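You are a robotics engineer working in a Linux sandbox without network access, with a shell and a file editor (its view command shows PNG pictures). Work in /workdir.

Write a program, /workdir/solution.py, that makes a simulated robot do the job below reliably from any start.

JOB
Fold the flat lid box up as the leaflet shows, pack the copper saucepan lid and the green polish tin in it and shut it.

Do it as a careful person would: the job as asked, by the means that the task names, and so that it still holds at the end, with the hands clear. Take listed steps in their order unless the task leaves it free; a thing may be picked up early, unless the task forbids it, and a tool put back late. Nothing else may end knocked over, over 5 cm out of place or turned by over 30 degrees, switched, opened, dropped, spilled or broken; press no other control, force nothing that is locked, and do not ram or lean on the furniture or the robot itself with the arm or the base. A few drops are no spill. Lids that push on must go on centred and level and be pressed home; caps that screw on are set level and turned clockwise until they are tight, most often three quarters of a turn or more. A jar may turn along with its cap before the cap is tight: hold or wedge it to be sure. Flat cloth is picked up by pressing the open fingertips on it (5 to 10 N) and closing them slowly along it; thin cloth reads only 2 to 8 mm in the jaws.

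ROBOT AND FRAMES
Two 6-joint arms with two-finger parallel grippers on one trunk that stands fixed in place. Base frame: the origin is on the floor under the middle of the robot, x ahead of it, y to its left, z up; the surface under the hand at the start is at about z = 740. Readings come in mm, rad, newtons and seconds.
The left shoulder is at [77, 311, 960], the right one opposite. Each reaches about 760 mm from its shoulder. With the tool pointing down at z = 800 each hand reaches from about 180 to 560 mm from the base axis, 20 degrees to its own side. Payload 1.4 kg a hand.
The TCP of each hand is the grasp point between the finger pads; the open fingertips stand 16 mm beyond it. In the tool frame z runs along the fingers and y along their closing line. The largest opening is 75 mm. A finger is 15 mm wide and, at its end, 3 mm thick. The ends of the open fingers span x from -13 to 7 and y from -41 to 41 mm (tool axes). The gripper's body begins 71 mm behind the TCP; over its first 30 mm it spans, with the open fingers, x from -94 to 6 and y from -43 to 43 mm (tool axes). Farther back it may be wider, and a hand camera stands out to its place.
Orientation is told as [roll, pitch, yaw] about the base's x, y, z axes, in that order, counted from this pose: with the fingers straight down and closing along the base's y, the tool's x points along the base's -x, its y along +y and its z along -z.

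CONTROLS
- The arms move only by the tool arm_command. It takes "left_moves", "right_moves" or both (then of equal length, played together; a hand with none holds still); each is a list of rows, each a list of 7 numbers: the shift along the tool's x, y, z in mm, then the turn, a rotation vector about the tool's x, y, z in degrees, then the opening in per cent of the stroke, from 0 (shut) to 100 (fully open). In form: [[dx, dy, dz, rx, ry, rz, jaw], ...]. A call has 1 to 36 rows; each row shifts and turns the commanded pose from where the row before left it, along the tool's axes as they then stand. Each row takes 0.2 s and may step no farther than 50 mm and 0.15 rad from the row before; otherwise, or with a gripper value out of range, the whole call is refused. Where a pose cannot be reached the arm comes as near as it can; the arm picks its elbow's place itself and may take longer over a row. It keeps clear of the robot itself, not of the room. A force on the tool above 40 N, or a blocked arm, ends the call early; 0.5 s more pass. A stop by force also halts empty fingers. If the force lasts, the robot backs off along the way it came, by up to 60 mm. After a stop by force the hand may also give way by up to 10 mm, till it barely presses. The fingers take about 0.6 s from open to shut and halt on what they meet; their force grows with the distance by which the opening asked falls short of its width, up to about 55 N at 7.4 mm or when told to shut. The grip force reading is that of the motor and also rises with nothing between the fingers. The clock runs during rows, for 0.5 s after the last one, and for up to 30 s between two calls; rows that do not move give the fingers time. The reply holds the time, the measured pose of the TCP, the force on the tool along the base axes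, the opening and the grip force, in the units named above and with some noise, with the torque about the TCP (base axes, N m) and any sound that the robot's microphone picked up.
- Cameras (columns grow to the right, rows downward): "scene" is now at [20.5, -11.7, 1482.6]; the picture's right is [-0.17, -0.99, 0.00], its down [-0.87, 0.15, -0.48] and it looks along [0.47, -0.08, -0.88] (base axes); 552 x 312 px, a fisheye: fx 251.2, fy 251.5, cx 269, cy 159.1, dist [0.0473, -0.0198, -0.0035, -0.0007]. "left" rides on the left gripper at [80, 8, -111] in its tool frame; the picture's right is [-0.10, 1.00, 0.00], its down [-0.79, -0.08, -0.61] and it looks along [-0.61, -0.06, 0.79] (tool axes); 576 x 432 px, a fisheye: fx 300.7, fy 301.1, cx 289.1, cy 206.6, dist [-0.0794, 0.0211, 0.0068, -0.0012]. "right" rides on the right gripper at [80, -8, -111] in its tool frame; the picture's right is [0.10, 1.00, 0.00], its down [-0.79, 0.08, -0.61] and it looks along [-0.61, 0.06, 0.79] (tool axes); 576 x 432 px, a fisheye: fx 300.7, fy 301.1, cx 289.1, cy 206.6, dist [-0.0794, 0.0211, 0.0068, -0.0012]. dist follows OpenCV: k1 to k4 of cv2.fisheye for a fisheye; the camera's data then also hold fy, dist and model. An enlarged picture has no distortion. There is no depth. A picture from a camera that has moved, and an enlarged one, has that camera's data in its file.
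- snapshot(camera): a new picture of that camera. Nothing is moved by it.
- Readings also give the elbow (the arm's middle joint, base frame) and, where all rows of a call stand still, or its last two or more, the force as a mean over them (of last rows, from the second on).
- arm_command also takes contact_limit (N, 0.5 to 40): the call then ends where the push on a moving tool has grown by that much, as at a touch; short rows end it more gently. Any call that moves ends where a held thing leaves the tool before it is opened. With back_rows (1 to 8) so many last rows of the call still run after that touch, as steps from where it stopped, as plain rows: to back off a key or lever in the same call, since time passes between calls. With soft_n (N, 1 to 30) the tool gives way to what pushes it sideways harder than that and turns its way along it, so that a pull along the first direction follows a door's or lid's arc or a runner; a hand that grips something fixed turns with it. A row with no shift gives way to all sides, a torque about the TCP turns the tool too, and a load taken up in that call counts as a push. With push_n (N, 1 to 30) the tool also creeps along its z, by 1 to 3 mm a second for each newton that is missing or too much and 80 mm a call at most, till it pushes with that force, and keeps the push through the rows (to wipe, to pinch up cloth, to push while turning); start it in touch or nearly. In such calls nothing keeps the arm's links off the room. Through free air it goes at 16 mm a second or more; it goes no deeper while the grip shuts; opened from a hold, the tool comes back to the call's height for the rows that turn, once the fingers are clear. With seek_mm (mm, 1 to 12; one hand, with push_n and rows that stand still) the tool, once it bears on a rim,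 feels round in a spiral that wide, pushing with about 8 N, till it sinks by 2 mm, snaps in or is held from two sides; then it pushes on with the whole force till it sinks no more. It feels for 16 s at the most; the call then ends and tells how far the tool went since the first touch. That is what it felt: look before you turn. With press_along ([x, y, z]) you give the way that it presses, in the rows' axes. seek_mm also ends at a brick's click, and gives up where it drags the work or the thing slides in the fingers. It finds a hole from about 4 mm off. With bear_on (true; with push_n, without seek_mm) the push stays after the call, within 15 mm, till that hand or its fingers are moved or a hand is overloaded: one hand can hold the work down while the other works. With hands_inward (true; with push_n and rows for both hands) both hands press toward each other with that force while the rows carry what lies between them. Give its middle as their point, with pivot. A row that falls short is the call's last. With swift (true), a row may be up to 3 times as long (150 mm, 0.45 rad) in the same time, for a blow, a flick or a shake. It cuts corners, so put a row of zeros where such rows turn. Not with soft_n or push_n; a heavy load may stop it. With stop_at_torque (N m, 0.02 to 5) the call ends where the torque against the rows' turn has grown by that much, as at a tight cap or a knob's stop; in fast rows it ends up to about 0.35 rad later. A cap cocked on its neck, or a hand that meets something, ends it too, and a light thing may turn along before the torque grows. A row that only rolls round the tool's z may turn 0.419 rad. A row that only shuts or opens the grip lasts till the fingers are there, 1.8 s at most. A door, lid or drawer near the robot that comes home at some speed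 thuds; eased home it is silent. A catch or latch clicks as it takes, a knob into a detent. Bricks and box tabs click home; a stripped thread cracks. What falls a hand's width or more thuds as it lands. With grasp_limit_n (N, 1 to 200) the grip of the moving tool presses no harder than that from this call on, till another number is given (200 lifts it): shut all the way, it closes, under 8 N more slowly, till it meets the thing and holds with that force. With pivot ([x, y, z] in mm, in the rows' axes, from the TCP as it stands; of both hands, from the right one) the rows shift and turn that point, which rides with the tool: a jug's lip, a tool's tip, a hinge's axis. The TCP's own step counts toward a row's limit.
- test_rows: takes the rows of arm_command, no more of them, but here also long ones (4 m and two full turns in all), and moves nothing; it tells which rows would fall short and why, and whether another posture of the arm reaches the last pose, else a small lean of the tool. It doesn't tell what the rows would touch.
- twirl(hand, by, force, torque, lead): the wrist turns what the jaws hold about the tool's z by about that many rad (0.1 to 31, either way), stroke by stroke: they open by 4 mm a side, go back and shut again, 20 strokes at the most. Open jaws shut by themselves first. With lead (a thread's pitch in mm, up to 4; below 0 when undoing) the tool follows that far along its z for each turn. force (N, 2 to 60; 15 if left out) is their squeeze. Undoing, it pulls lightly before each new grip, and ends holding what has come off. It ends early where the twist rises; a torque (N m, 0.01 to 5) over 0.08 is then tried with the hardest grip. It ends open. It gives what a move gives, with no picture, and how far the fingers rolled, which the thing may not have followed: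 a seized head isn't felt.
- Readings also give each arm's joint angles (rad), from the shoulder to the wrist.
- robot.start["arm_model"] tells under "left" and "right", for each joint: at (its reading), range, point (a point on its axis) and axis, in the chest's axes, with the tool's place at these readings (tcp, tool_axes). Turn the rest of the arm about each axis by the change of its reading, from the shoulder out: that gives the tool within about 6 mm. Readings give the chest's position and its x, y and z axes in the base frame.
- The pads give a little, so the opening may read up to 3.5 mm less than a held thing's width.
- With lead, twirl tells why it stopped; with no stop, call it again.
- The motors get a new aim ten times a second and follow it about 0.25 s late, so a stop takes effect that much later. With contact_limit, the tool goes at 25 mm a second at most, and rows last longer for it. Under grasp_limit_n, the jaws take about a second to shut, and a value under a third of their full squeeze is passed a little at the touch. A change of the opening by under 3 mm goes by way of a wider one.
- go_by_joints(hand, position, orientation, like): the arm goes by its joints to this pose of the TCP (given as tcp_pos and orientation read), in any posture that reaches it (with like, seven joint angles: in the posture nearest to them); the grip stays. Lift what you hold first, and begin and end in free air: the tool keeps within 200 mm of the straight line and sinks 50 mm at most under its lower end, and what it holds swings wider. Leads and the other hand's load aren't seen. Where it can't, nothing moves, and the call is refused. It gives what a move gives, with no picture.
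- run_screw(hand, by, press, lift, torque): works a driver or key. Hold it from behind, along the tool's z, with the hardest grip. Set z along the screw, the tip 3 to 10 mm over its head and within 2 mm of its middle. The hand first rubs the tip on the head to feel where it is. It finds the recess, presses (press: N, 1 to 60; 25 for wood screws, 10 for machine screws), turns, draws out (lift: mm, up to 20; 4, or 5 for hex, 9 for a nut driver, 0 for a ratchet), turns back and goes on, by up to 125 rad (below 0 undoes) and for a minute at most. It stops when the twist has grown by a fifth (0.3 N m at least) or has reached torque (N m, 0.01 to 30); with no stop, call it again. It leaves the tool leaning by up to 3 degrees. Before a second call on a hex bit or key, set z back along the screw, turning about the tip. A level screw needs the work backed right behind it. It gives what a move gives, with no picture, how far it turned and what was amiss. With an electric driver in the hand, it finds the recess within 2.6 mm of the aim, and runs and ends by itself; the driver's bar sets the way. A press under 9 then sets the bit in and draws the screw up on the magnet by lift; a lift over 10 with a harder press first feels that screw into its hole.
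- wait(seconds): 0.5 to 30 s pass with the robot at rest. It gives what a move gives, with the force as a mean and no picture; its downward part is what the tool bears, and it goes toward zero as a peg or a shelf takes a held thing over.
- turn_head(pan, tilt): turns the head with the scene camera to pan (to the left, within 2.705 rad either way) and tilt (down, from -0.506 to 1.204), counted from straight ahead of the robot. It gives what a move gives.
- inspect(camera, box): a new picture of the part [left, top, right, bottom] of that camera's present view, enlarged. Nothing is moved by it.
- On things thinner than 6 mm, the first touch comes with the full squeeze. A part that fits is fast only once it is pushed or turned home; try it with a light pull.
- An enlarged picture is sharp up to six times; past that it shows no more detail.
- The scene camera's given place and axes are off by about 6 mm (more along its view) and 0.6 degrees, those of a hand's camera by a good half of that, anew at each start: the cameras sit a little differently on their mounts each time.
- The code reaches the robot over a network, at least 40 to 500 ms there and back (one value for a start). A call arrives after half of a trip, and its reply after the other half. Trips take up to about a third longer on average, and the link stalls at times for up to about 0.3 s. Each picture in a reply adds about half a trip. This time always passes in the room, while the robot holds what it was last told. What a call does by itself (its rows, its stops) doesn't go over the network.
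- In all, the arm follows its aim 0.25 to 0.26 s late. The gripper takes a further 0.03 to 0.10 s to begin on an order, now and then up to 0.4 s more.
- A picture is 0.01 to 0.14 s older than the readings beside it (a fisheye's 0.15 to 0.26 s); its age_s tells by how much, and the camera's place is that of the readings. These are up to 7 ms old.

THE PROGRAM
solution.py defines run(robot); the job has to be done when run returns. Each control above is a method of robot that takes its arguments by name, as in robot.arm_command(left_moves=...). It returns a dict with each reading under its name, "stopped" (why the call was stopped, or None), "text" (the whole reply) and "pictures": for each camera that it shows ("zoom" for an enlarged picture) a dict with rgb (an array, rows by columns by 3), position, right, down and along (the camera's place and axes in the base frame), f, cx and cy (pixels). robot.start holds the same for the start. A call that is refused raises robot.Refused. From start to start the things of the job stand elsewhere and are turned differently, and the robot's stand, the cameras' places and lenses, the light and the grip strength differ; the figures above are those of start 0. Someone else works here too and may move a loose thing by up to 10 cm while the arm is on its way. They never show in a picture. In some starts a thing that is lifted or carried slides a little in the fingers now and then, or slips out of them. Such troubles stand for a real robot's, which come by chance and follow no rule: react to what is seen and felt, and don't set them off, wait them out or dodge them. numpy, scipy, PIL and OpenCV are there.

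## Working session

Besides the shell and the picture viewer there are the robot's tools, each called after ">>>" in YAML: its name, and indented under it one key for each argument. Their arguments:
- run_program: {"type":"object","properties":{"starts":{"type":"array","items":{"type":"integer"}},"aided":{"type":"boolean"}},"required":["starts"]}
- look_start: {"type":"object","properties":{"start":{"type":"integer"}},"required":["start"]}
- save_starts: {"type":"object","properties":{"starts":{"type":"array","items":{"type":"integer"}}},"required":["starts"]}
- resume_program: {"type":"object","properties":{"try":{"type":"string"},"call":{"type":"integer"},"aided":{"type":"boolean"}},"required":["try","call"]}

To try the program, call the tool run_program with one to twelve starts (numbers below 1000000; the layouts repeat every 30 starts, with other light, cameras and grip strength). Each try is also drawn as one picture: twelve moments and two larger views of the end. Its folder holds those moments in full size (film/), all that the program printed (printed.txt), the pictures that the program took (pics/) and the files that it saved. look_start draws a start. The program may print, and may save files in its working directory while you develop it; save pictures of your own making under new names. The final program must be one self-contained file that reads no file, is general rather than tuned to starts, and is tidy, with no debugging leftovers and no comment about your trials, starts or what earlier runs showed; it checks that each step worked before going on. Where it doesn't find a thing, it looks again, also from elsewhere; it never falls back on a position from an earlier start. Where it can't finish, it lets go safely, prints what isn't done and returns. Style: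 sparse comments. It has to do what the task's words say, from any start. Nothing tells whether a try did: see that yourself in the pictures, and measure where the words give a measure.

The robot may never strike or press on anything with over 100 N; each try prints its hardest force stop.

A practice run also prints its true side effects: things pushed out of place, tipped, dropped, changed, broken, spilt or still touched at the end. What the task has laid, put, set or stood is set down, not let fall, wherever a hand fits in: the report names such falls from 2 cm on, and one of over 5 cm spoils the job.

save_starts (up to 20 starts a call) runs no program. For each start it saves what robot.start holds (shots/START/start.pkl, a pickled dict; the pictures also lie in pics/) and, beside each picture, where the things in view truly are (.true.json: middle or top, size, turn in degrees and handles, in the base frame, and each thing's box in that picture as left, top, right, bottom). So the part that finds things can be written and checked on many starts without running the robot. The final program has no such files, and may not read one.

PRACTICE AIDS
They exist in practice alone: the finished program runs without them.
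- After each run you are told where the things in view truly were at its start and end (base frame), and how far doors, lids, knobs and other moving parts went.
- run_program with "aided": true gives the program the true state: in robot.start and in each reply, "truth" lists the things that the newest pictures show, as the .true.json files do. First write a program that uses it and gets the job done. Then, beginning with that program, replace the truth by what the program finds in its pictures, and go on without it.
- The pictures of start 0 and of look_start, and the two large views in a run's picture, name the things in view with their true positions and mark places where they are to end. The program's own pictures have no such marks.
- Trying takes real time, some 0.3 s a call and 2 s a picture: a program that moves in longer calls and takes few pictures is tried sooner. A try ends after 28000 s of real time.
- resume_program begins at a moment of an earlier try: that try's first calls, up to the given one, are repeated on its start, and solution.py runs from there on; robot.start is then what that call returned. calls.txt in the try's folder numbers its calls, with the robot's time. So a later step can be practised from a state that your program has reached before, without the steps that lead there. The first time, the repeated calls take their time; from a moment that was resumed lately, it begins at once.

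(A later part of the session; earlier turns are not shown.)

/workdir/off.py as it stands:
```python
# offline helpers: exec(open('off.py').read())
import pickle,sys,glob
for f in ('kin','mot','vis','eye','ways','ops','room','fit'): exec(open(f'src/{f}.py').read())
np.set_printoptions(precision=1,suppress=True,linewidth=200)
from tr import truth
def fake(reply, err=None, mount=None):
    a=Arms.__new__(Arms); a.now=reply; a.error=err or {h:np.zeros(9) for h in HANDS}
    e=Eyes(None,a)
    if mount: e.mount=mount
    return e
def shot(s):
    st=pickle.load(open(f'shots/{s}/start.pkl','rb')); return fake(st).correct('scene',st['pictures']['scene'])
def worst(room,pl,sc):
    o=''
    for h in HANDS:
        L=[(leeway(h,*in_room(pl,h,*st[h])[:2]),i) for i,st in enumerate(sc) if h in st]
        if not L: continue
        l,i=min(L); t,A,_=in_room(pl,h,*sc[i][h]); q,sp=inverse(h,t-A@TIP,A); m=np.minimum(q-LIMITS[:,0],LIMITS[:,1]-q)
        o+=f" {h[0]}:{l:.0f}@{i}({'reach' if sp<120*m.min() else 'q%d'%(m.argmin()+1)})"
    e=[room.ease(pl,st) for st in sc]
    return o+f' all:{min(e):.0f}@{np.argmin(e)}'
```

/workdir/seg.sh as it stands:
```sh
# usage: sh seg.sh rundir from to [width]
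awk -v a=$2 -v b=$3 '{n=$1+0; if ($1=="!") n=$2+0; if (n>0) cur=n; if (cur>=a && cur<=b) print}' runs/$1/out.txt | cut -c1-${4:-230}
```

```bash
cd /workdir && grep -vE "seen|o0.0" runs/064_start62/out.txt | cut -c1-170; sed -n 70,160p src/kin.py
```

```text
#### trial 0 {}
83 trial r at [-127.4 -43.9 78.5] o74.6 g0 err [0 0 -2] F [-1 -0 -3]  |
85 hover r at [-125.9 -43.7 13.6] o74.6 g0 err [3 -0 -0] F [-0 -0 3]  |
86 trial r at [-132.7 -44.2 -2.1] o74.2 g0 err [13 3 6] F [2 -1 17]  |
87 trial r at [-133.3 -44 -2.7] o74.2 g0 err [12 3 7] F [3 -0 19]  |
88 trial r at [-128 -42.9 -2.6] o63.2 g8 err [12 4 7] F [1 -3 18]  | 459,-184,0
89 trial r at [-127.5 -42.3 -0.8] o63.2 g8 err [11 5 6] F [-4 -0 14]  | S-=5
90 trial r at [-129.4 -42.8 0.6] o57.0 g5 err [1 6 6] F [0 -4 13]  | 460,-183,0 S-=7
91 trial r at [-130.1 -42.9 1.7] o55.6 g9 err [-2 6 6] F [-6 -0 13]  | S-=10
92 trial r at [-129.3 -43 3.5] o55.4 g8 err [-4 7 6] F [-7 1 11]  | S-=13
93 trial r at [-131 -43.4 4.6] o51.2 g9 err [-7 7 6] F [-6 1 13]  | 461,-182,0 S-=14
94 trial r at [-129.7 -43.3 7.1] o51.2 g9 err [-10 7 7] F [-3 -1 9]  | S-=18
95 trial r at [-131.7 -42.2 3.5] o75.0 g0 err [0 1 -2] F [4 -3 -2]  | 462,-179,1 y35 S-=3
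96 trial r at [-130.8 -43.6 48.5] o75.0 g0 err [1 -0 -2] F [0 1 -3]  |
#### trial -6 {}
100 trial r at [-130.8 -42 79.5] o75.0 g0 err [1 1 -2] F [-1 -0 -2]  |
102 hover r at [-127.5 -41.7 14.7] o75.0 g0 err [1 1 0] F [-1 -2 2]  |
103 trial r at [-132.8 -41.8 -1.1] o74.6 g0 err [14 -0 5] F [2 -1 16]  |
104 trial r at [-132.9 -41.9 -1.4] o74.6 g0 err [14 -0 7] F [3 -2 19]  |
105 trial r at [-128.1 -42.4 -1.8] o67.4 g6 err [12 1 6] F [-1 -3 20]  | 460,-181,0 y34
106 trial r at [-126.8 -42.9 -0.1] o63.2 g10 err [10 2 5] F [-4 1 17]  | 459,-181,0 S-=6
107 trial r at [-125.4 -42.8 1.4] o63.2 g10 err [1 3 5] F [-4 -1 15]  | S-=8
108 trial r at [-124.9 -43.2 2.9] o63.0 g9 err [-0 3 5] F [-5 -1 14]  | S-=11
109 trial r at [-124.2 -42.8 4.3] o62.8 g11 err [-3 4 5] F [-5 -0 15]  | S-=14
110 trial r at [-124.6 -42.4 6.3] o62.4 g10 err [-5 4 6] F [-6 -0 14]  | 460,-181,0 S-=18
111 trial r at [-126.2 -41.7 8.6] o56.4 g5 err [-11 6 7] F [-5 -0 10]  | S-=22
112 trial r at [-128.1 -42.7 5.2] o74.4 g0 err [0 1 -1] F [1 -0 0]  | 461,-178,1 y35 S-=6
113 trial r at [-126 -43.3 49 ] o74.4 g0 err [2 1 -3] F [-0 -1 -2]  |
#### trial 0 {'press': 26}
117 trial r at [-127.4 -46 78.7] o74.8 g0 err [-0 -1 -2] F [1 -1 -2]  |
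119 hover r at [-127.9 -44.5 15.3] o74.8 g0 err [-0 -0 1] F [-2 0 1]  |
120 trial r at [-133.5 -45.1 -2.1] o74.8 g0 err [11 3 6] F [1 -3 15]  |
121 trial r at [-134 -42.7 -2.9] o74.8 g0 err [11 3 9] F [-4 1 24]  | y35
122 trial r at [-134.7 -42.2 -3.5] o74.8 g0 err [10 3 10] F [-3 -1 27]  |
   ! 123 stopped in row 2 (right hand): the force on the tool passed its limit at 40 N (the readings are from after the stop); the commanded pose is now the measured one
<run_path>.Stopped: stopped in row 2 (right hand): the force on the tool passed its limit at 40 N (the readings are from after the stop); the commanded pose is now the me
 [258, 1806, 1790, 835, 1755, 352]
123 crash l at [219.4 710.3 210 ] o74.8 g0 err [0 0 0] F [0 1 -0] r at [-130.2 -45.1 -1.1] o69.8 g0 err [0 0 0] F [0 -2 6]  | 460,-179,0 y34
== MARK end call 123 time 219.0 | 460,-179,0 y34 t0 S-=5
real time 48.14831328392029 calls 123
    """How far (about mm) a pose is from the ends of the arm's reach and of its joints."""
    q, spare = inverse(hand, tip - axes @ TIP, axes)
    return np.minimum(spare, 120 * np.minimum(q - LIMITS[:, 0], LIMITS[:, 1] - q).min(-1))


def forward(hand, q):
    """TCP pose, joint points and joint axes."""
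    out, side = vec(math.cos(q[0]), math.sin(q[0]), 0), vec(-math.sin(q[0]), math.cos(q[0]), 0)

    def ray(a):
        return math.sin(a) * out + math.cos(a) * Z
    pitch = q[1] + q[2] + q[3]
    pts = [arm_base(hand)]
    for step in (20 * out, 264 * ray(q[1]), 252.2 * ray(q[1] + q[2] - 0.2402), 73.8 * ray(pitch), 0 * Z):
        pts.append(pts[-1] + step)
    axis5 = ray(pitch + math.pi / 2)
    z = math.sin(q[4]) * ray(pitch) + math.cos(q[4]) * side
    x = math.cos(q[5]) * axis5 + math.sin(q[5]) * np.cross(z, axis5)
    R = np.column_stack([x, np.cross(z, x), z])
    return pts[-1] + 166.5 * z + 44.0 * x, R, np.array(pts), np.array([Z, side, side, side, axis5, z])


def within_reach(hand, p, R):
    """The nearest TCP pose that the joints allow; the fingertip's place counts for more than the tool's axes."""
    low, high = LIMITS[:, 0] + vec(0.02, 0.02, 0.35, 0.02, 0.02, 0.02), LIMITS[:, 1] - 0.02

    def miss(q):
        p1, R1, _, _ = forward(hand, q)
        return np.r_[p1 + R1 @ TIP - p - R @ TIP, 40 * rotvec(R1 @ R.T)]

    return forward(hand, least_squares(miss, np.clip(inverse(hand, p, R)[0], low, high), bounds=(low, high)).x)[:2]


def pose_of(reply, hand):
    R = Rot.from_euler('xyz', reply[hand + '_orientation']).as_matrix() @ DOWN
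    return np.array(reply[hand + '_tcp_pos'], float), R


def true_pose(hand, p, R, error):
    """Where a TCP read at (p, R) is, given six joint offsets and a shift, and the sag of the wrist."""
    q = inverse(hand, p, R)[0]
    p0, R0, pts, axes = forward(hand, q)
    weight = pts[4] + 63 * R0[:, 2]
    sag = [k * np.cross(weight - pts[j], -Z) @ axes[j] for j, k in enumerate((0, 0, 0, 1.1e-4, 1.4e-4, 0))]
    p1, R1, _, _ = forward(hand, q + error[:6] + sag)
    return p + p1 - p0 + error[6:9], R1 @ R0.T @ R


def pushing(hand, point, force, offset=0):
    """The way point to command so that the soft arm stands at `point` while it exerts `force` at `offset` from its tip."""
    tip, R, jaw = point
    q = inverse(hand, tip - R @ TIP, R)[0]
    p0, R0, pts, axes = forward(hand, q)
    p1, R1, _, _ = forward(hand, q + (np.cross(tip + offset - pts, force) * axes).sum(1) / STIFFNESS)
    return tip + p1 + R1 @ TIP - p0 - R0 @ TIP, R1 @ R0.T @ R, jaw


@functools.cache
def hand_balls(hand, jaw):
    """Spheres (x, y, z, radius) round the gripper and its camera, in tool axes."""
    balls = []
    for s in (-1, 1):
        for z in (13, 6, -3, -14, -27, -42, -57):
            r = 1.5 + 0.14 * (16 - z)
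            back = -7 - 0.55 * (16 - z) - 0.0055 * (16 - z) ** 2
            balls += [(x, s * (0.375 * jaw + r), z, r) for x in np.linspace(back + r, 7 - r, 5)]
    balls += [(x, y, -76, 13) for x in (-83, -57, -31, -5) for y in (-32, -11, 11, 32)]
    balls += [(-50, s * (y - 0.375 * jaw), -89, 8) for s in (-1, 1) for y in (60, 78)]
    balls += [(-44, 0, z, 31) for z in (-105, -130, -166)] + [(-82, 0, -100, 16)]
    balls += [(x, 0, -120, 7) for x in (-5, 10, 25, 40, 55, 70)]
    balls += [(88, 8 if hand == 'left' else -8, -121, 20)]
    return np.array(balls, float)


def arm_balls(hand, tip, R, jaw):
    p = tip - R @ TIP
    _, _, pts, axes = forward(hand, inverse(hand, p, R)[0])
    own = hand_balls(hand, round(jaw)).copy()
    own[:, :3] = own[:, :3] @ R.T + p
    rest = [(*(pts[4] - 66 * axes[4]), 38), (*(0.4 * pts[4] + 0.6 * pts[3] - 15 * axes[4]), 45), (*pts[3], 45)]
    crank = pts[3] + 0.97 * spin(0.2402 * axes[2]) @ (pts[2] - pts[3])
    rest += [(*pts[2], 48)] + [(*(crank + t * (pts[3] - crank)), 42) for t in np.linspace(0, 0.85, 6)]
    rest += [(*(pts[1] + t * (pts[2] - pts[1])), 42) for t in np.linspace(0, 0.85, 7)]
    return np.vstack([own, rest])


def gap(a, b):
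    return (np.linalg.norm(a[:, None, :3] - b[None, :, :3], axis=2) - a[:, None, 3] - b[None, :, 3]).min()


BALL_GROUPS = [slice(a, b) for a, b in ((0, 35), (35, 70), (70, 90), (90, 94), (94, 100), (100, 101), (101, 104), (103, 111), (111, 118))]
```

```bash
cd /workdir && sh seg.sh 063_start84 334 381 330 | grep -v back_off; echo; sh seg.sh 063_start87 340 356 330; echo; sh seg.sh 063_start76 363 392 200
```

```text
336 take_wall r at [-0 -82.2 91.1] o49.7 g0 err [1 2 -3] F [-8 -4 0]  | W+=90
  seen [499.2 -86.5  -8.8] d[-1.2 -1.4 -0.3] [0]
338 take_wall r at [-1.2 -82.9 25.9] o8.6 g58 err [0 3 -0] F [6 3 2]  | 506,-75,1 IW=95 LID=42
339 shift_by_wall r at [-0.4 -83.9 27.6] o8.6 g58 err [1 2 -1] F [-11 -4 0]  | 506,-75,2
340 shift_by_wall r at [-1 -80.3 27 ] o8.6 g58 err [0 2 -2] F [5 2 -1]  | 388,8,0 y8
341 leave_wall r at [-2.2 -81.3 93.4] o49.7 g0 err [-1 1 -3] F [-4 -2 -2]  | W-=89
  seen [381.9  -1.4   7.1] d[-0.5 -0.3 -0.3] [0]
plan [381.9  -1.4   7.1] -> [381.9  -1.4   7.1] 17 None
345 pick l at [168.5 402.3 88.8] o74.9 g0 err [-4 -2 2] F [3 1 1]  | W+=90 FL=78
saucepan lid [500.6 422. ] [492.1 423.9] [503.0, 431.0, 755.0]
347 pick l at [157.6 405.7 38.2] o74.9 g0 err [-4 -1 -1] F [-1 -1 -1]  |
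348 pick l at [162.7 407.6 19.7] o25.9 g57 err [-2 -0 2] F [-1 -1 2]  |
349 set_aside l at [162.4 407.2 24.7] o25.9 g57 err [-2 -0 -3] F [1 0 -4]  |
350 set_down l at [114.9 430.2 19.5] o25.9 g57 err [0 0 2] F [-0 1 1]  |
351 set_down l at [113.7 429.2 86.8] o46.4 g0 err [-1 -1 -1] F [-0 0 -2]  |
353 pick l at [125.4 427.7 86.5] o74.9 g0 err [-0 -1 -1] F [-6 -1 -1]  |
saucepan lid [451.5 440.2] [449.4 442.3] [453.0, 449.0, 755.0]
355 pick l at [120.8 429.1 39.8] o74.9 g0 err [-0 -1 1] F [-6 -1 2]  |
356 pick l at [121.9 429.4 17.8] o26.6 g58 err [0 -2 2] F [0 0 4]  |
MISSED saucepan lid packed left hand out of reach, approached as far as the arm can: row 7 (row 7: joint 4 at its end (1 is at the shoulder); short by 28.0 mm and 0.0 rad)
360 set_down l at [120.3 431.5 20 ] o26.6 g57 err [-1 0 4] F [-4 -0 1]  | S+=89
361 set_down l at [120.5 430.6 87.1] o45.7 g0 err [-1 -1 1] F [2 1 -3]  |
  seen [382.2  -1.    7.3] d[-0.2  0.  -0.2] [0]
== MARK saucepan_lid_packed0 call 366 time 774.4 | 388,8,0 y8 t0 BW=8 LID=42 W-=89 W+=90 FL=78
>> saucepan lid packed 1
plan [382.2  -1.    7.3] -> [382.2  -1.    7.3] 17 None
369 pick l at [122.1 427.1 91.5] o74.9 g0 err [-3 -2 4] F [-8 -2 -0]  | S+=89
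saucepan lid [450.7 440.8] [448. 444.] [452.0, 449.0, 755.0]
371 pick l at [118.3 431.9 43.7] o74.9 g0 err [-2 -0 5] F [1 -1 3]  |
372 pick l at [119.8 431.5 17.1] o26.6 g57 err [-2 -1 5] F [-1 -0 2]  |
373 put_in l at [119.1 432.2 201.9] o26.6 g58 err [-2 -0 2] F [-7 -2 -5]  |
374 pack l at [28.1 301.5 206.8] o26.6 g57 err [0 -3 3] F [6 -1 0]  | S-=89 S+=89 FE+=90 WT=85 IW=95
375 pack l at [25.5 3 90.1] o26.6 g57 err [-1 -1 4] F [-2 3 -0]  | FE-=90 FW=90
376 pack l at [26.4 2 86.9] o26.6 g57 err [-2 -3 3] F [-6 6 -2]  |
377 pack l at [26.2 2.1 23.3] o26.6 g57 err [-1 -2 5] F [-1 2 2]  |
378 pack l at [26 2.2 23.1] o40.7 g0 err [-1 -2 5] F [-1 1 1]  |
379 pack l at [27.2 151.3 204.1] o40.7 g0 err [-0 -3 2] F [3 -2 0]  | W-=89 FL=78
  seen [382.   -0.9   7.2] d[-0.4  0.2 -0.2] [0]
== MARK saucepan_lid_packed1 call 381 time 804.8 | 388,8,0 y8 t0 BW=8 LID=42 W-=89 W+=90 FL=78
>> polish tin packed 0
plan [382.   -0.9   7.2] -> [382.   -0.9   7.2] 18 None

342 take_wall r at [-7.5 -83.7 99.4] o49.8 g0 err [-7 0 5] F [-8 -3 0]  |
  seen [ 481.1 -109.5  -12.3] d[ 0.3 -0.7 -0. ] [0]
344 take_wall r at [-3.4 -84.2 25.9] o8.6 g51 err [-4 1 5] F [2 1 3]  | 481,-106,0 IW=98 BW=6
345 shift_by_wall r at [-3.7 -83.9 26.6] o8.6 g51 err [-4 1 2] F [-2 -1 -1]  | 481,-106,1
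346 shift_by_wall r at [-4.8 -81.1 26.8] o8.6 g51 err [-2 1 3] F [5 2 -1]  | 363,-15,1 y4 LID=45
347 leave_wall r at [-4.4 -79.5 91.8] o49.8 g0 err [-2 3 1] F [-3 -1 -1]  | 363,-15,0 WT=82 IW=97
  seen [363.6 -17.4   3.7] d[ 0.7 -0.6  0. ] [0]
plan [363.6 -17.4   3.7] -> [363.6 -17.4   3.7] 18 None
351 pick l at [153.8 464.6 90.5] o75.0 g0 err [3 1 3] F [-10 -2 -0]  | W+=90 FL=78
saucepan lid [483.2 455.6] [481.5 456.4] [481.0, 458.0, 755.0]
353 pick l at [148.7 463 45.2] o75.0 g0 err [2 -1 6] F [-2 -1 2]  | BE-=95
354 pick l at [145.5 464.6 14.6] o26.9 g50 err [2 0 4] F [-4 -2 1]  |
MISSED saucepan lid packed left hand out of reach, approached as far as the arm can: row 7 (row 7: joint 4 at its end (1 is at the shoulder); short by 25.0 mm and 0.0 rad)
356 back_off l at [154 465.4 194 ] o26.9 g50 err [-2 -2 -3] F [-4 -1 -5]  |

365 take_wall r at [ 1.7 -83.2 93.6] o50.4 g0 err [1 2 -0] F [5 2 0]  |
  seen [503.1 -86.4  -8.6] d[-0.3 -1.5  0.4] [0]
367 take_wall r at [ 1.9 -83.4 26.8] o8.6 g60 err [1 2 2] F [0 0 2]  | 510,-85,0 IW=96 LID=42
368 shift_by_wall r at [ 1.9 -83.8 27.2] o8.6 g60 err [0 2 -0] F [-6 -2 -1]  | 509,-85,1
369 shift_by_wall r at [-0.1 -81.9 27.8] o8.6 g60 err [-0 0 1] F [3 1 -1]  | 388,-2,0 y7 W+=89
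370 leave_wall r at [ 0.1 -83.2 95.5] o49.6 g0 err [-0 -1 1] F [-2 -0 -2]  | WT=83
  seen [381.1  -3.1   7.6] d[-0.3 -2.3  0.6] [0]
plan [381.1  -3.1   7.6] -> [381.1  -3.1   7.6] 17 None
374 pick l at [32.2 385.4 88.6] o75.0 g0 err [-3 3 2] F [-3 0 2]  | W-=90 FL=78
saucepan lid [370.  382.9] [365.7 385.6] [377.0, 382.0, 755.0]
376 pick l at [26.5 387.4 40.1] o75.0 g0 err [-2 2 1] F [1 -1 1]  |
377 pick l at [29.1 384.2 15.8] o26.6 g58 err [-1 1 -0] F [0 -0 2]  |
   ! 378 stopped in row 7 (left hand): the held thing left the tool; the commanded pose is now the measured one
379 put_in l at [30.3 382.2 205.2] o0.0 g44 err [0 -0 -2] F [1 -1 -2]  |
MISSED saucepan lid packed the left hand holds 0.0 mm
380 back_off l at [29.2 381.9 203.5] o40.9 g0 err [-1 -0 -2] F [5 1 1]  |
381 back_off l at [30.4 382.3 249 ] o40.9 g0 err [1 0 0] F [-5 -1 -2]  |
  seen [381.2  -2.7   7.7] d[-0.2 -1.8  0.7] [0]
== MARK saucepan_lid_packed0 call 384 time 792.7 | 388,-2,0 y7 t0 BW=8 LID=42 W-=90 W+=89 FL=78
>> saucepan lid packed 1
plan [381.2  -2.7   7.7] -> [381.2  -2.7   7.7] 17 None
387 pick l at [33.8 378.6 89 ] o75.0 g0 err [-4 -1 2] F [-2 -1 2]  | S-=90 S+=89
saucepan lid [373.  380.3] [369.7 382.5] [380.0, 379.0, 755.0]
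389 pick l at [29.1 379.5 41.3] o75.0 g0 err [-3 -2 2] F [-0 -0 2]  |
390 pick l at [31.2 381.4 16.1] o26.6 g58 err [-4 -2 1] F [2 1 2]  |
391 put_in l at [34.1 383.5 203.6] o26.6 g57 err [-1 -0 -2] F [-2 -1 -3]  |
392 pack l at [23.1 301.4 206.1] o26.6 g57 err [0 -1 -1] F [5 -1 -0]  | FE+=90 WT=83 IW=96
```

```bash
cd /workdir && for s in 75 76 84 66 87 63; do echo "--- $s"; grep -E "MARK front_wall_up0" -B2 runs/063_start$s/out.txt | grep -oE "FW=[0-9]+/[0-9]+"; grep -B5 -A5 -m1 -E "curl_wall" runs/063_start$s/out.txt | grep -E "\| [0-9]|curl_wall|roll_front"| sed -n 1,7p | cut -c1-150; done
```

```text
--- 75
FW=35/42
207 take_side l at [-107.9 29.3 25.4] o2.2 g55 err [2 -0 1] F [-2 2 2]  | 456,-116,1 y-13 FW=41
208 roll_front l at [-110 30.2 22.2] o2.2 g54 err [20 -17 16] F [-3 0 16]  | 456,-116,0
209 curl_wall r at [ 21.1 -227.9 116.4] o51.8 g0 err [-0 0 -1] F [-7 1 -0]  | y-14
211 curl_wall r at [ 15.4 -109.8 81.5] o51.5 g0 err [-1 -2 -3] F [0 -3 -2]  | 457,-116,1 y-13 S+=72 FE-=89 FE+=89 FW=89 WT=3 IW=3
212 curl_wall l at [-104.1 30.5 22.8] o2.2 g54 err [10 -14 13] F [-4 2 17]  | 457,-116,0 S-=89 FE-=90
213 curl_wall r at [15.5 -91.7 80.5] o51.2 g0 err [ 1 -10 -2] F [-2 -7 2]  | 458,-114,0 y-12 FE+=96 FW=91 WT=21 IW=13
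214 curl_wall r at [15.2 -88.8 81.4] o51.2 g0 err [ 2 -12 -4] F [-6 -6 0]  | 459,-113,0 S-=90 FW=90 WT=24
--- 76
FW=40/42
225 take_side l at [-110.1 29 25.6] o2.1 g60 err [-2 -1 2] F [-4 3 6]  | 422,-127,1 S-=74
226 roll_front l at [-111 30.6 23 ] o2.1 g60 err [12 -21 19] F [-4 -2 18]  | 422,-127,0
227 curl_wall r at [ 20.4 -230 116.4] o52.1 g0 err [-0 -3 -1] F [-8 3 0]  |
229 curl_wall r at [ 19.5 -110.7 80.9] o51.9 g0 err [-1 -4 -3] F [5 -3 -2]  | 422,-126,1 S+=73 FE-=89 FE+=89 FW=89 WT=4 IW=3
230 curl_wall l at [-106.1 29.2 23.4] o2.1 g60 err [ 4 -20 16] F [-3 5 19]  | 423,-126,0 S-=90 FE-=90 FE+=90 FW=90
231 curl_wall r at [19.8 -91 78.5] o51.7 g0 err [ 1 -12 -4] F [7 -4 -0]  | FE+=96 FW=91 WT=24 IW=13
232 curl_wall r at [18.3 -85.6 82 ] o51.7 g0 err [ 1 -13 -5] F [7 -5 -0]  | 423,-125,0 y3 FE+=97 WT=28 IW=12
--- 84
FW=41/43
189 roll_front l at [-111 29.3 22.3] o2.2 g58 err [16 -20 16] F [-4 -1 19]  | 451,-71,0
190 curl_wall r at [ 20.9 -225.8 116.7] o52.2 g0 err [0 1 -0] F [-7 2 0]  |
192 curl_wall r at [ 20.6 -109.2 80.5] o51.8 g0 err [1 -3 -5] F [-0 -2 -3]  | 451,-70,1 S-=74 S+=73 FE-=89 FE+=89 FW=89 WT=5 IW=2
193 curl_wall l at [-104.3 28.4 23.2] o2.2 g57 err [ 8 -17 13] F [-3 1 21]  | 452,-70,0 S-=89 FE-=90
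194 curl_wall r at [19.3 -91.3 80.3] o51.8 g0 err [ 3 -11 -3] F [-6 -8 3]  | 453,-68,0 y-4 FE+=95 FW=91 WT=20 IW=12
195 curl_wall r at [19 -88.3 79.8] o51.8 g0 err [ 5 -14 -6] F [8 -5 0]  | FE+=96 WT=26
--- 66
FW=33/41
275 take_side l at [-110.6 30 24.8] o1.9 g60 err [2 -1 -2] F [-2 4 1]  | 425,-106,1 y5 S-=74
276 roll_front l at [-111.7 31 21.5] o1.9 g60 err [13 -22 14] F [-3 -2 14]  | 424,-105,0 S-=73
277 curl_wall r at [ 11.3 -229.7 118.5] o51.8 g0 err [-2 -2 2] F [-9 4 0]  | 424,-106,0
279 curl_wall r at [ 14.4 -113.3 81.5] o51.8 g0 err [1 -6 -2] F [5 -3 -2]  | 425,-105,1 S+=70 FE-=89 FE+=89 FW=87 WT=5 IW=3
280 curl_wall l at [-105.8 31.8 22.7] o1.9 g60 err [ 7 -19 12] F [-3 2 11]  | 425,-105,0 S-=89
281 curl_wall r at [15.5 -92.6 80.1] o51.5 g0 err [ 2 -12 -1] F [9 -6 1]  | 425,-104,0 FE-=90 FE+=96 FW=91 WT=22 IW=13
282 curl_wall r at [13.4 -89.5 81.1] o51.5 g0 err [ 4 -16 -3] F [6 -7 -1]  | 426,-103,0 y6 S+=71 FE+=97 WT=24
--- 87
FW=31/39
184 take_side l at [-108.2 28.5 25.3] o2.1 g51 err [2 0 2] F [-4 2 5]  | 410,-80,1
185 roll_front l at [-109.5 29.6 22.9] o2.1 g51 err [16 -19 18] F [-4 4 14]  | 410,-80,0
186 curl_wall r at [ 16.5 -228.3 117.8] o51.8 g0 err [-4 -1 1] F [-7 3 0]  | 410,-81,0
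188 curl_wall r at [ 15.7 -109.8 80.6] o51.7 g0 err [-2 -3 -3] F [1 -2 -2]  | 410,-80,1 y0 S+=72 FE-=89 FE+=89 FW=89 WT=5 IW=4
189 curl_wall l at [-102.7 31.5 24.3] o2.1 g51 err [ 9 -17 15] F [-3 0 16]  | 411,-80,1 S-=90 FE-=90 IW=3
190 curl_wall r at [14.6 -91.1 78.2] o51.5 g0 err [ 0 -10 -3] F [1 -5 0]  | 412,-78,0 y1 FE+=96 FW=91 WT=25 IW=13
191 curl_wall r at [15.3 -90.4 80.2] o51.4 g0 err [ 2 -12 -6] F [1 -6 -2]  | 413,-76,0
--- 63
FW=40/41
230 take_side l at [-108 28.7 24.8] o2.0 g60 err [-2 -1 1] F [-4 1 6]  | 419,-45,1
231 roll_front l at [-109.1 31 22.7] o2.0 g60 err [16 -9 13] F [-2 1 21]  |
232 curl_wall r at [ 22 -225.5 115.3] o52.1 g0 err [-1 1 -2] F [-0 -0 2]  |
234 curl_wall r at [ 15.5 -117.2 82.8] o52.1 g0 err [-2 -5 -3] F [-3 -3 -1]  | 424,-41,1 y-30 S+=75 FE-=88 FE+=88 FW=85 WT=6 IW=3
235 curl_wall l at [-102.4 30.2 24.1] o2.0 g60 err [6 -8 11] F [-2 2 18]  | S-=91 FE-=89
236 curl_wall r at [15.6 -94.5 81.2] o51.8 g0 err [-3 -9 -3] F [-4 -10 3]  | 424,-41,0 S-=90 FE-=90 FE+=94 FW=91 WT=20 IW=13
237 curl_wall r at [16 -93.1 81.1] o51.8 g0 err [-4 -14 -4] F [-3 -9 1]  | FE+=95 WT=23
```

```bash
cd /workdir && cat src/fit.py; cat mkdata.py ev.py
```

```text
SLOT = {name: 3 + i for i, name in enumerate(PANELS)}
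FACES = [(i, np.array([(*p, w) for p in panel[3]])) for i, panel in enumerate(PANELS.values()) for w in (0, HALF)]
RIM_PANEL = np.concatenate([np.full(len(EDGES[name]), i) for i, name in enumerate(PANELS)])
CHAINS = {'front': ('top', 'inner'), 'back': ('lid',)}
SPREAD = {'back': 0.7, 'lid': 0.8, 'front': 1, 'top': 4, 'inner': 4}
LOWEST = np.array([-20 * (name in ('flap', 'top', 'inner')) for name in PANELS])


def panel_map():
    owner = np.full((720, 720), -1, np.int32)
    for i, panel in enumerate(PANELS.values()):
        cv2.fillPoly(owner, [np.int32(np.round(panel[3])) + 360], i)
    return owner


OWNER = panel_map()


def evolve(merit, x, ways, rounds):
    """Climb by an evolution strategy that learns the shape of the peak; the columns of `ways` are its first steps."""
    rng, n = np.random.default_rng(0), ways.shape[1]
    weights = np.log(7.5 / np.arange(1, 8))
    weights /= weights.sum()
    for _ in range(rounds):
        steps = np.kron([[1], [-1]], rng.standard_normal((11, n)))
        best = steps[np.argsort([-merit(x + ways @ step) for step in steps])[:7]]
        x = x + ways @ (weights @ best)
        ways = 0.98 * ways @ np.linalg.cholesky(0.7 * np.eye(n) + 0.3 * (best.T * weights) @ best)
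    return x


class Sighting:
    """Fits the box's place and crease angles to a picture, by the card's silhouette and its cut edges, which are dark or dotted."""

    def __init__(self, cam, room):
        self.cam = cam
        rgb = cam.rgb * np.float32(room.grey.mean() / room.grey)
        level = cardness(cv2.GaussianBlur(rgb, (0, 0), 0.7))
        level /= np.median(np.r_[level[level > 0.06], 0.13])
        doubtful = (level > 1.55) | (level > 0.5) & room.drawn_on(cam.on_level(cam.pixels(), TABLE))
        self.card = np.clip(4 * level - 2, -1, 1) * ~doubtful * (cam.hidden == 0)
        light = cv2.GaussianBlur(np.log(rgb[..., :2].mean(2) + 20), (0, 0), 0.6)
        dark = cv2.morphologyEx(light, cv2.MORPH_BLACKHAT, cv2.getStructuringElement(cv2.MORPH_ELLIPSE, (7, 7)))
        gy, gx = np.gradient(light)
        xx, xy, yy = (cv2.GaussianBlur(g, (0, 0), 1.5) for g in (gx * gx, gx * gy, gy * gy))
        dots = np.sqrt(abs((xx + yy) / 2 - np.hypot((xx - yy) / 2, xy)))
        grain = np.median(np.r_[dots[self.card > 0], 0.005])
        marks = np.tanh(np.dstack([cv2.GaussianBlur(dark, (0, 0), 1.1) / 0.18, np.maximum(dots - grain, 0) / 0.05]))
        self.cuts = np.float32((marks * cv2.dilate(np.uint8(level > 0.5), np.ones((5, 5)))[..., None] - 0.25) * (cam.hidden == 0)[..., None])
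        self.scale = cam.f[0] / 800

    def silhouette(self, x):
        R, t = map(np.array, zip(*panel_poses(x[:3], dict(zip(PANELS, x[3:]))).values()))
        px = np.int32(16 * self.cam.project(np.vstack([face @ R[i].T + t[i] for i, face in FACES])) + 0.5)
        mask = np.zeros(self.card.shape, np.uint8)
        for _, face in FACES:
            cv2.fillPoly(mask, [px[:len(face)]], 1, shift=4)
            px = px[len(face):]
        return mask, R, t

    def score(self, x):
        mask, R, t = self.silhouette(x)
        points, out = (np.einsum('nij,nj->ni', R[RIM_PANEL], part) for part in (FLAT[:, :3], FLAT[:, 3:]))
        points += t[RIM_PANEL]
        to_eye = self.cam.p - points
        to_eye /= np.linalg.norm(to_eye, axis=1, keepdims=True)
        start, way = (points - t[:, None]) @ R, to_eye @ R
        ahead = -start[..., 2] / (way[..., 2] + 1e-9)
        hit = np.clip(start[..., :2] + ahead[..., None] * way[..., :2] + 360.5, 0, 719).astype(int)
        covered = ((ahead > 2) & (OWNER[hit[..., 1], hit[..., 0]] == np.arange(len(R))[:, None])).any(0)
        facing = np.maximum((out * to_eye).sum(1), 0) * ~covered
        area = cv2.mean(self.card, mask)[0] * cv2.countNonZero(mask) / self.scale ** 2
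        dark, dots = sample(self.cuts, self.cam.project(points)).T
        return area + facing @ (18 * dark + FLAT[:, 3] ** 2 * (45 * dots - 10 * dark))

    def misfit(self, x):
        """The area in square millimetres where the model and the card clearly disagree."""
        mask = self.silhouette(x)[0]
        wrong = np.where(mask, self.card < -0.5, self.card > 0.5) & (cv2.morphologyEx(mask, cv2.MORPH_GRADIENT, np.ones((21, 21))) > 0)
        return cv2.countNonZero(cv2.morphologyEx(np.uint8(wrong), cv2.MORPH_OPEN, np.ones((3, 3)))) / self.scale ** 2

    def fit(self, start, aims, thorough):
        """Place and angles, as one vector; `aims` holds the creases that may have changed, with their likely angles."""
        def merit(x):
            surprise = np.minimum(np.minimum(abs(x - start), abs(x - hoped)), 25)
            excess = np.maximum(LOWEST - x[3:], 0).sum() + max(x[SLOT['back']] + x[SLOT['lid']] - 183, 0)
            return self.score(x) - 4 * surprise.sum() - 50 * excess * (1 + excess / 5)

        def choices(x, name):
            followers = [SLOT[n] for n in CHAINS.get(name, ())]
            for angle in range(0, 91, 10) if followers else range(0, 121, 3):
                for further in range(0, 97, 12 // len(followers)) if followers else [0]:
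                    y = x.copy()
                    y[SLOT[name]], y[followers] = angle, further
                    yield y
            yield x

        def improve(x, width, rounds):
            for name in aims:
                if name not in sum(CHAINS.values(), ()):
                    x = max(choices(x, name), key=merit)
            return evolve(merit, x, width * ways, rounds)

        loose = [SLOT[name] for name in aims]
        ways = np.eye(len(start))[:, [0, 1, 2] + loose] * ([1, 1, 0.4] + [SPREAD.get(name, 2) for name in aims])
        hoped = start.copy()
        hoped[loose] = list(aims.values())
        if not thorough:
            return evolve(merit, evolve(merit, start, 3 * ways[:, :3], 8), ways, 12 + len(aims))
        seeds = start, evolve(merit, hoped, 6 * ways[:, :3], 8)
        return improve(max((improve(x, 3, 14) for x in seeds), key=merit), 1.2, 12 + 3 * len(aims))
# python3 mkdata.py runs/057_start43 ... -> data/NAME.pkl
exec(open('off.py').read())
import os
NAMES = eval(open('src/aid.py').read().split('NAMES = ')[1].split('\n')[0])
os.makedirs('data',exist_ok=True)
for d in sys.argv[1:]:
    log=pickle.load(open(d+'/log.pkl','rb')); out=[]; wide=None; off=None
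    marks={int(l.split()[4]):l.split()[2] for l in open(d+'/out.txt') if l.startswith('== MARK') and l.split()[2]!='end'}
    for name,kw,r in log:
        if name=='snapshot' and kw['camera']=='scene' and wide is None: wide=r
        if name!='inspect' or kw['camera']!='scene': continue
        err,mount,place,angles,now=r['cal']; K=r['known']
        if place is None: continue
        b=K['flat lid box']; true=vec(b[0],b[1],b[3])
        if off is None: off=place-true; m0=mount
        out.append(dict(n=r['n'],pic=r['pictures']['zoom'],err=err,mount=mount,now=now,place0=place,angles0=dict(angles),place=true+off,z=b[2],mark=marks.get(r['n']) or marks.get(r['n']+1),
            angles={k:K.get('flat lid box '+n,0) for k,n in NAMES.items()},fresh=[k for k,n in NAMES.items() if 'flat lid box '+n in r['fresh']]+['base']*('flat lid box' in r['fresh'])))
    pickle.dump(dict(wide=wide['pictures']['scene'],now=wide['cal'][4],mount=m0,obs=out),open('data/'+os.path.basename(d)+'.pkl','wb'))
    print(d,len(out),off)
# python3 ev.py tag data/x.pkl ... : evaluates the fit; writes ev_TAG.pkl
exec(open('off.py').read())
import time,os
cv2.setNumThreads(1)
S=['side+','side-']; FE=['front ear+','front ear-']; BE=['back ear+','back ear-']; FW=['front','top','inner']; L=['back','lid']; W=['wing+','wing-']
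LOOSE={'left_eye':[], 'right_eye':[], 'sides':S,'front_ears':S+FE,'back_ears':S+BE,'front_wall':FW+S+FE,'inner_wall':FW+S+FE,'tabs':FW+S+FE,'back_ears_again':BE,'lid':L+['flap'],'wing+':L+W+['flap'],'wing-':L+W+['flap'],'flap':L+W+['flap'],'saucepan_lid':L,'polish_tin':L,'shut':L+W+['flap']}
WALL=dict.fromkeys(FW+S+FE,90); AIM={'front_wall':WALL,'inner_wall':WALL,'tabs':WALL,'lid':dict(back=15,lid=45),'wing+':{'wing+':89},'wing-':{'wing-':89},'flap':dict(back=7,lid=47,flap=78),'shut':dict(back=88,lid=92,flap=88)}
def load(f):
    D=pickle.load(open(f,'rb')); D['room']=Room(fake(D['now'],None,D['mount']).correct('scene',D['wide'])); return D
def view(D,o): return Sighting(fake(o['now'],o['err'],o['mount']).correct('scene',o['pic']),D['room'])
def xs(o): return np.r_[o['place0'],[o['angles0'][k] for k in PANELS]], np.r_[o['place'],[o['angles'].get(k,0) for k in PANELS]]
def draw(v,x,col,img=None):
    img=cv2.resize(v.cam.rgb,None,fx=2,fy=2,interpolation=cv2.INTER_CUBIC) if img is None else img
    for n,(R,t) in panel_poses(x[:3],dict(zip(PANELS,x[3:]))).items():
        cv2.polylines(img,[np.int32(16*(2*v.cam.project(np.array([(*p,0) for p in PANELS[n][3]])@R.T+t)+0.5))],True,col,1,cv2.LINE_AA,4)
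    return img
if __name__=='__main__':
  out=[]
  for f in sys.argv[2:]:
    D=load(f)
    for i,o in enumerate(D['obs']):
        if os.environ.get('M') and not o['mark']: continue
        loose=LOOSE[o['mark'].rstrip('0123456789')] if o['mark'] else []
        x0,xt=xs(o); 
        if not o['mark'] and abs(x0-xt)[3:].max()>2.5: loose=S if xt[SLOT['front']]<80 else L
        t=time.time(); v=view(D,o); x=v.fit(x0,{k:AIM.get((o['mark'] or '').rstrip('0123456789'),{}).get(k,x0[SLOT[k]]) for k in loose}); t=time.time()-t
        out.append(dict(f=f,i=i,n=o['n'],mark=o['mark'],loose=loose,x=x,xt=xt,x0=x0,t=t,misfit=v.misfit(x),gain=v.score(x)-v.score(xt),fresh=o['fresh']))
  pickle.dump(out,open(f'data/ev_{sys.argv[1]}.pk','wb'))
```

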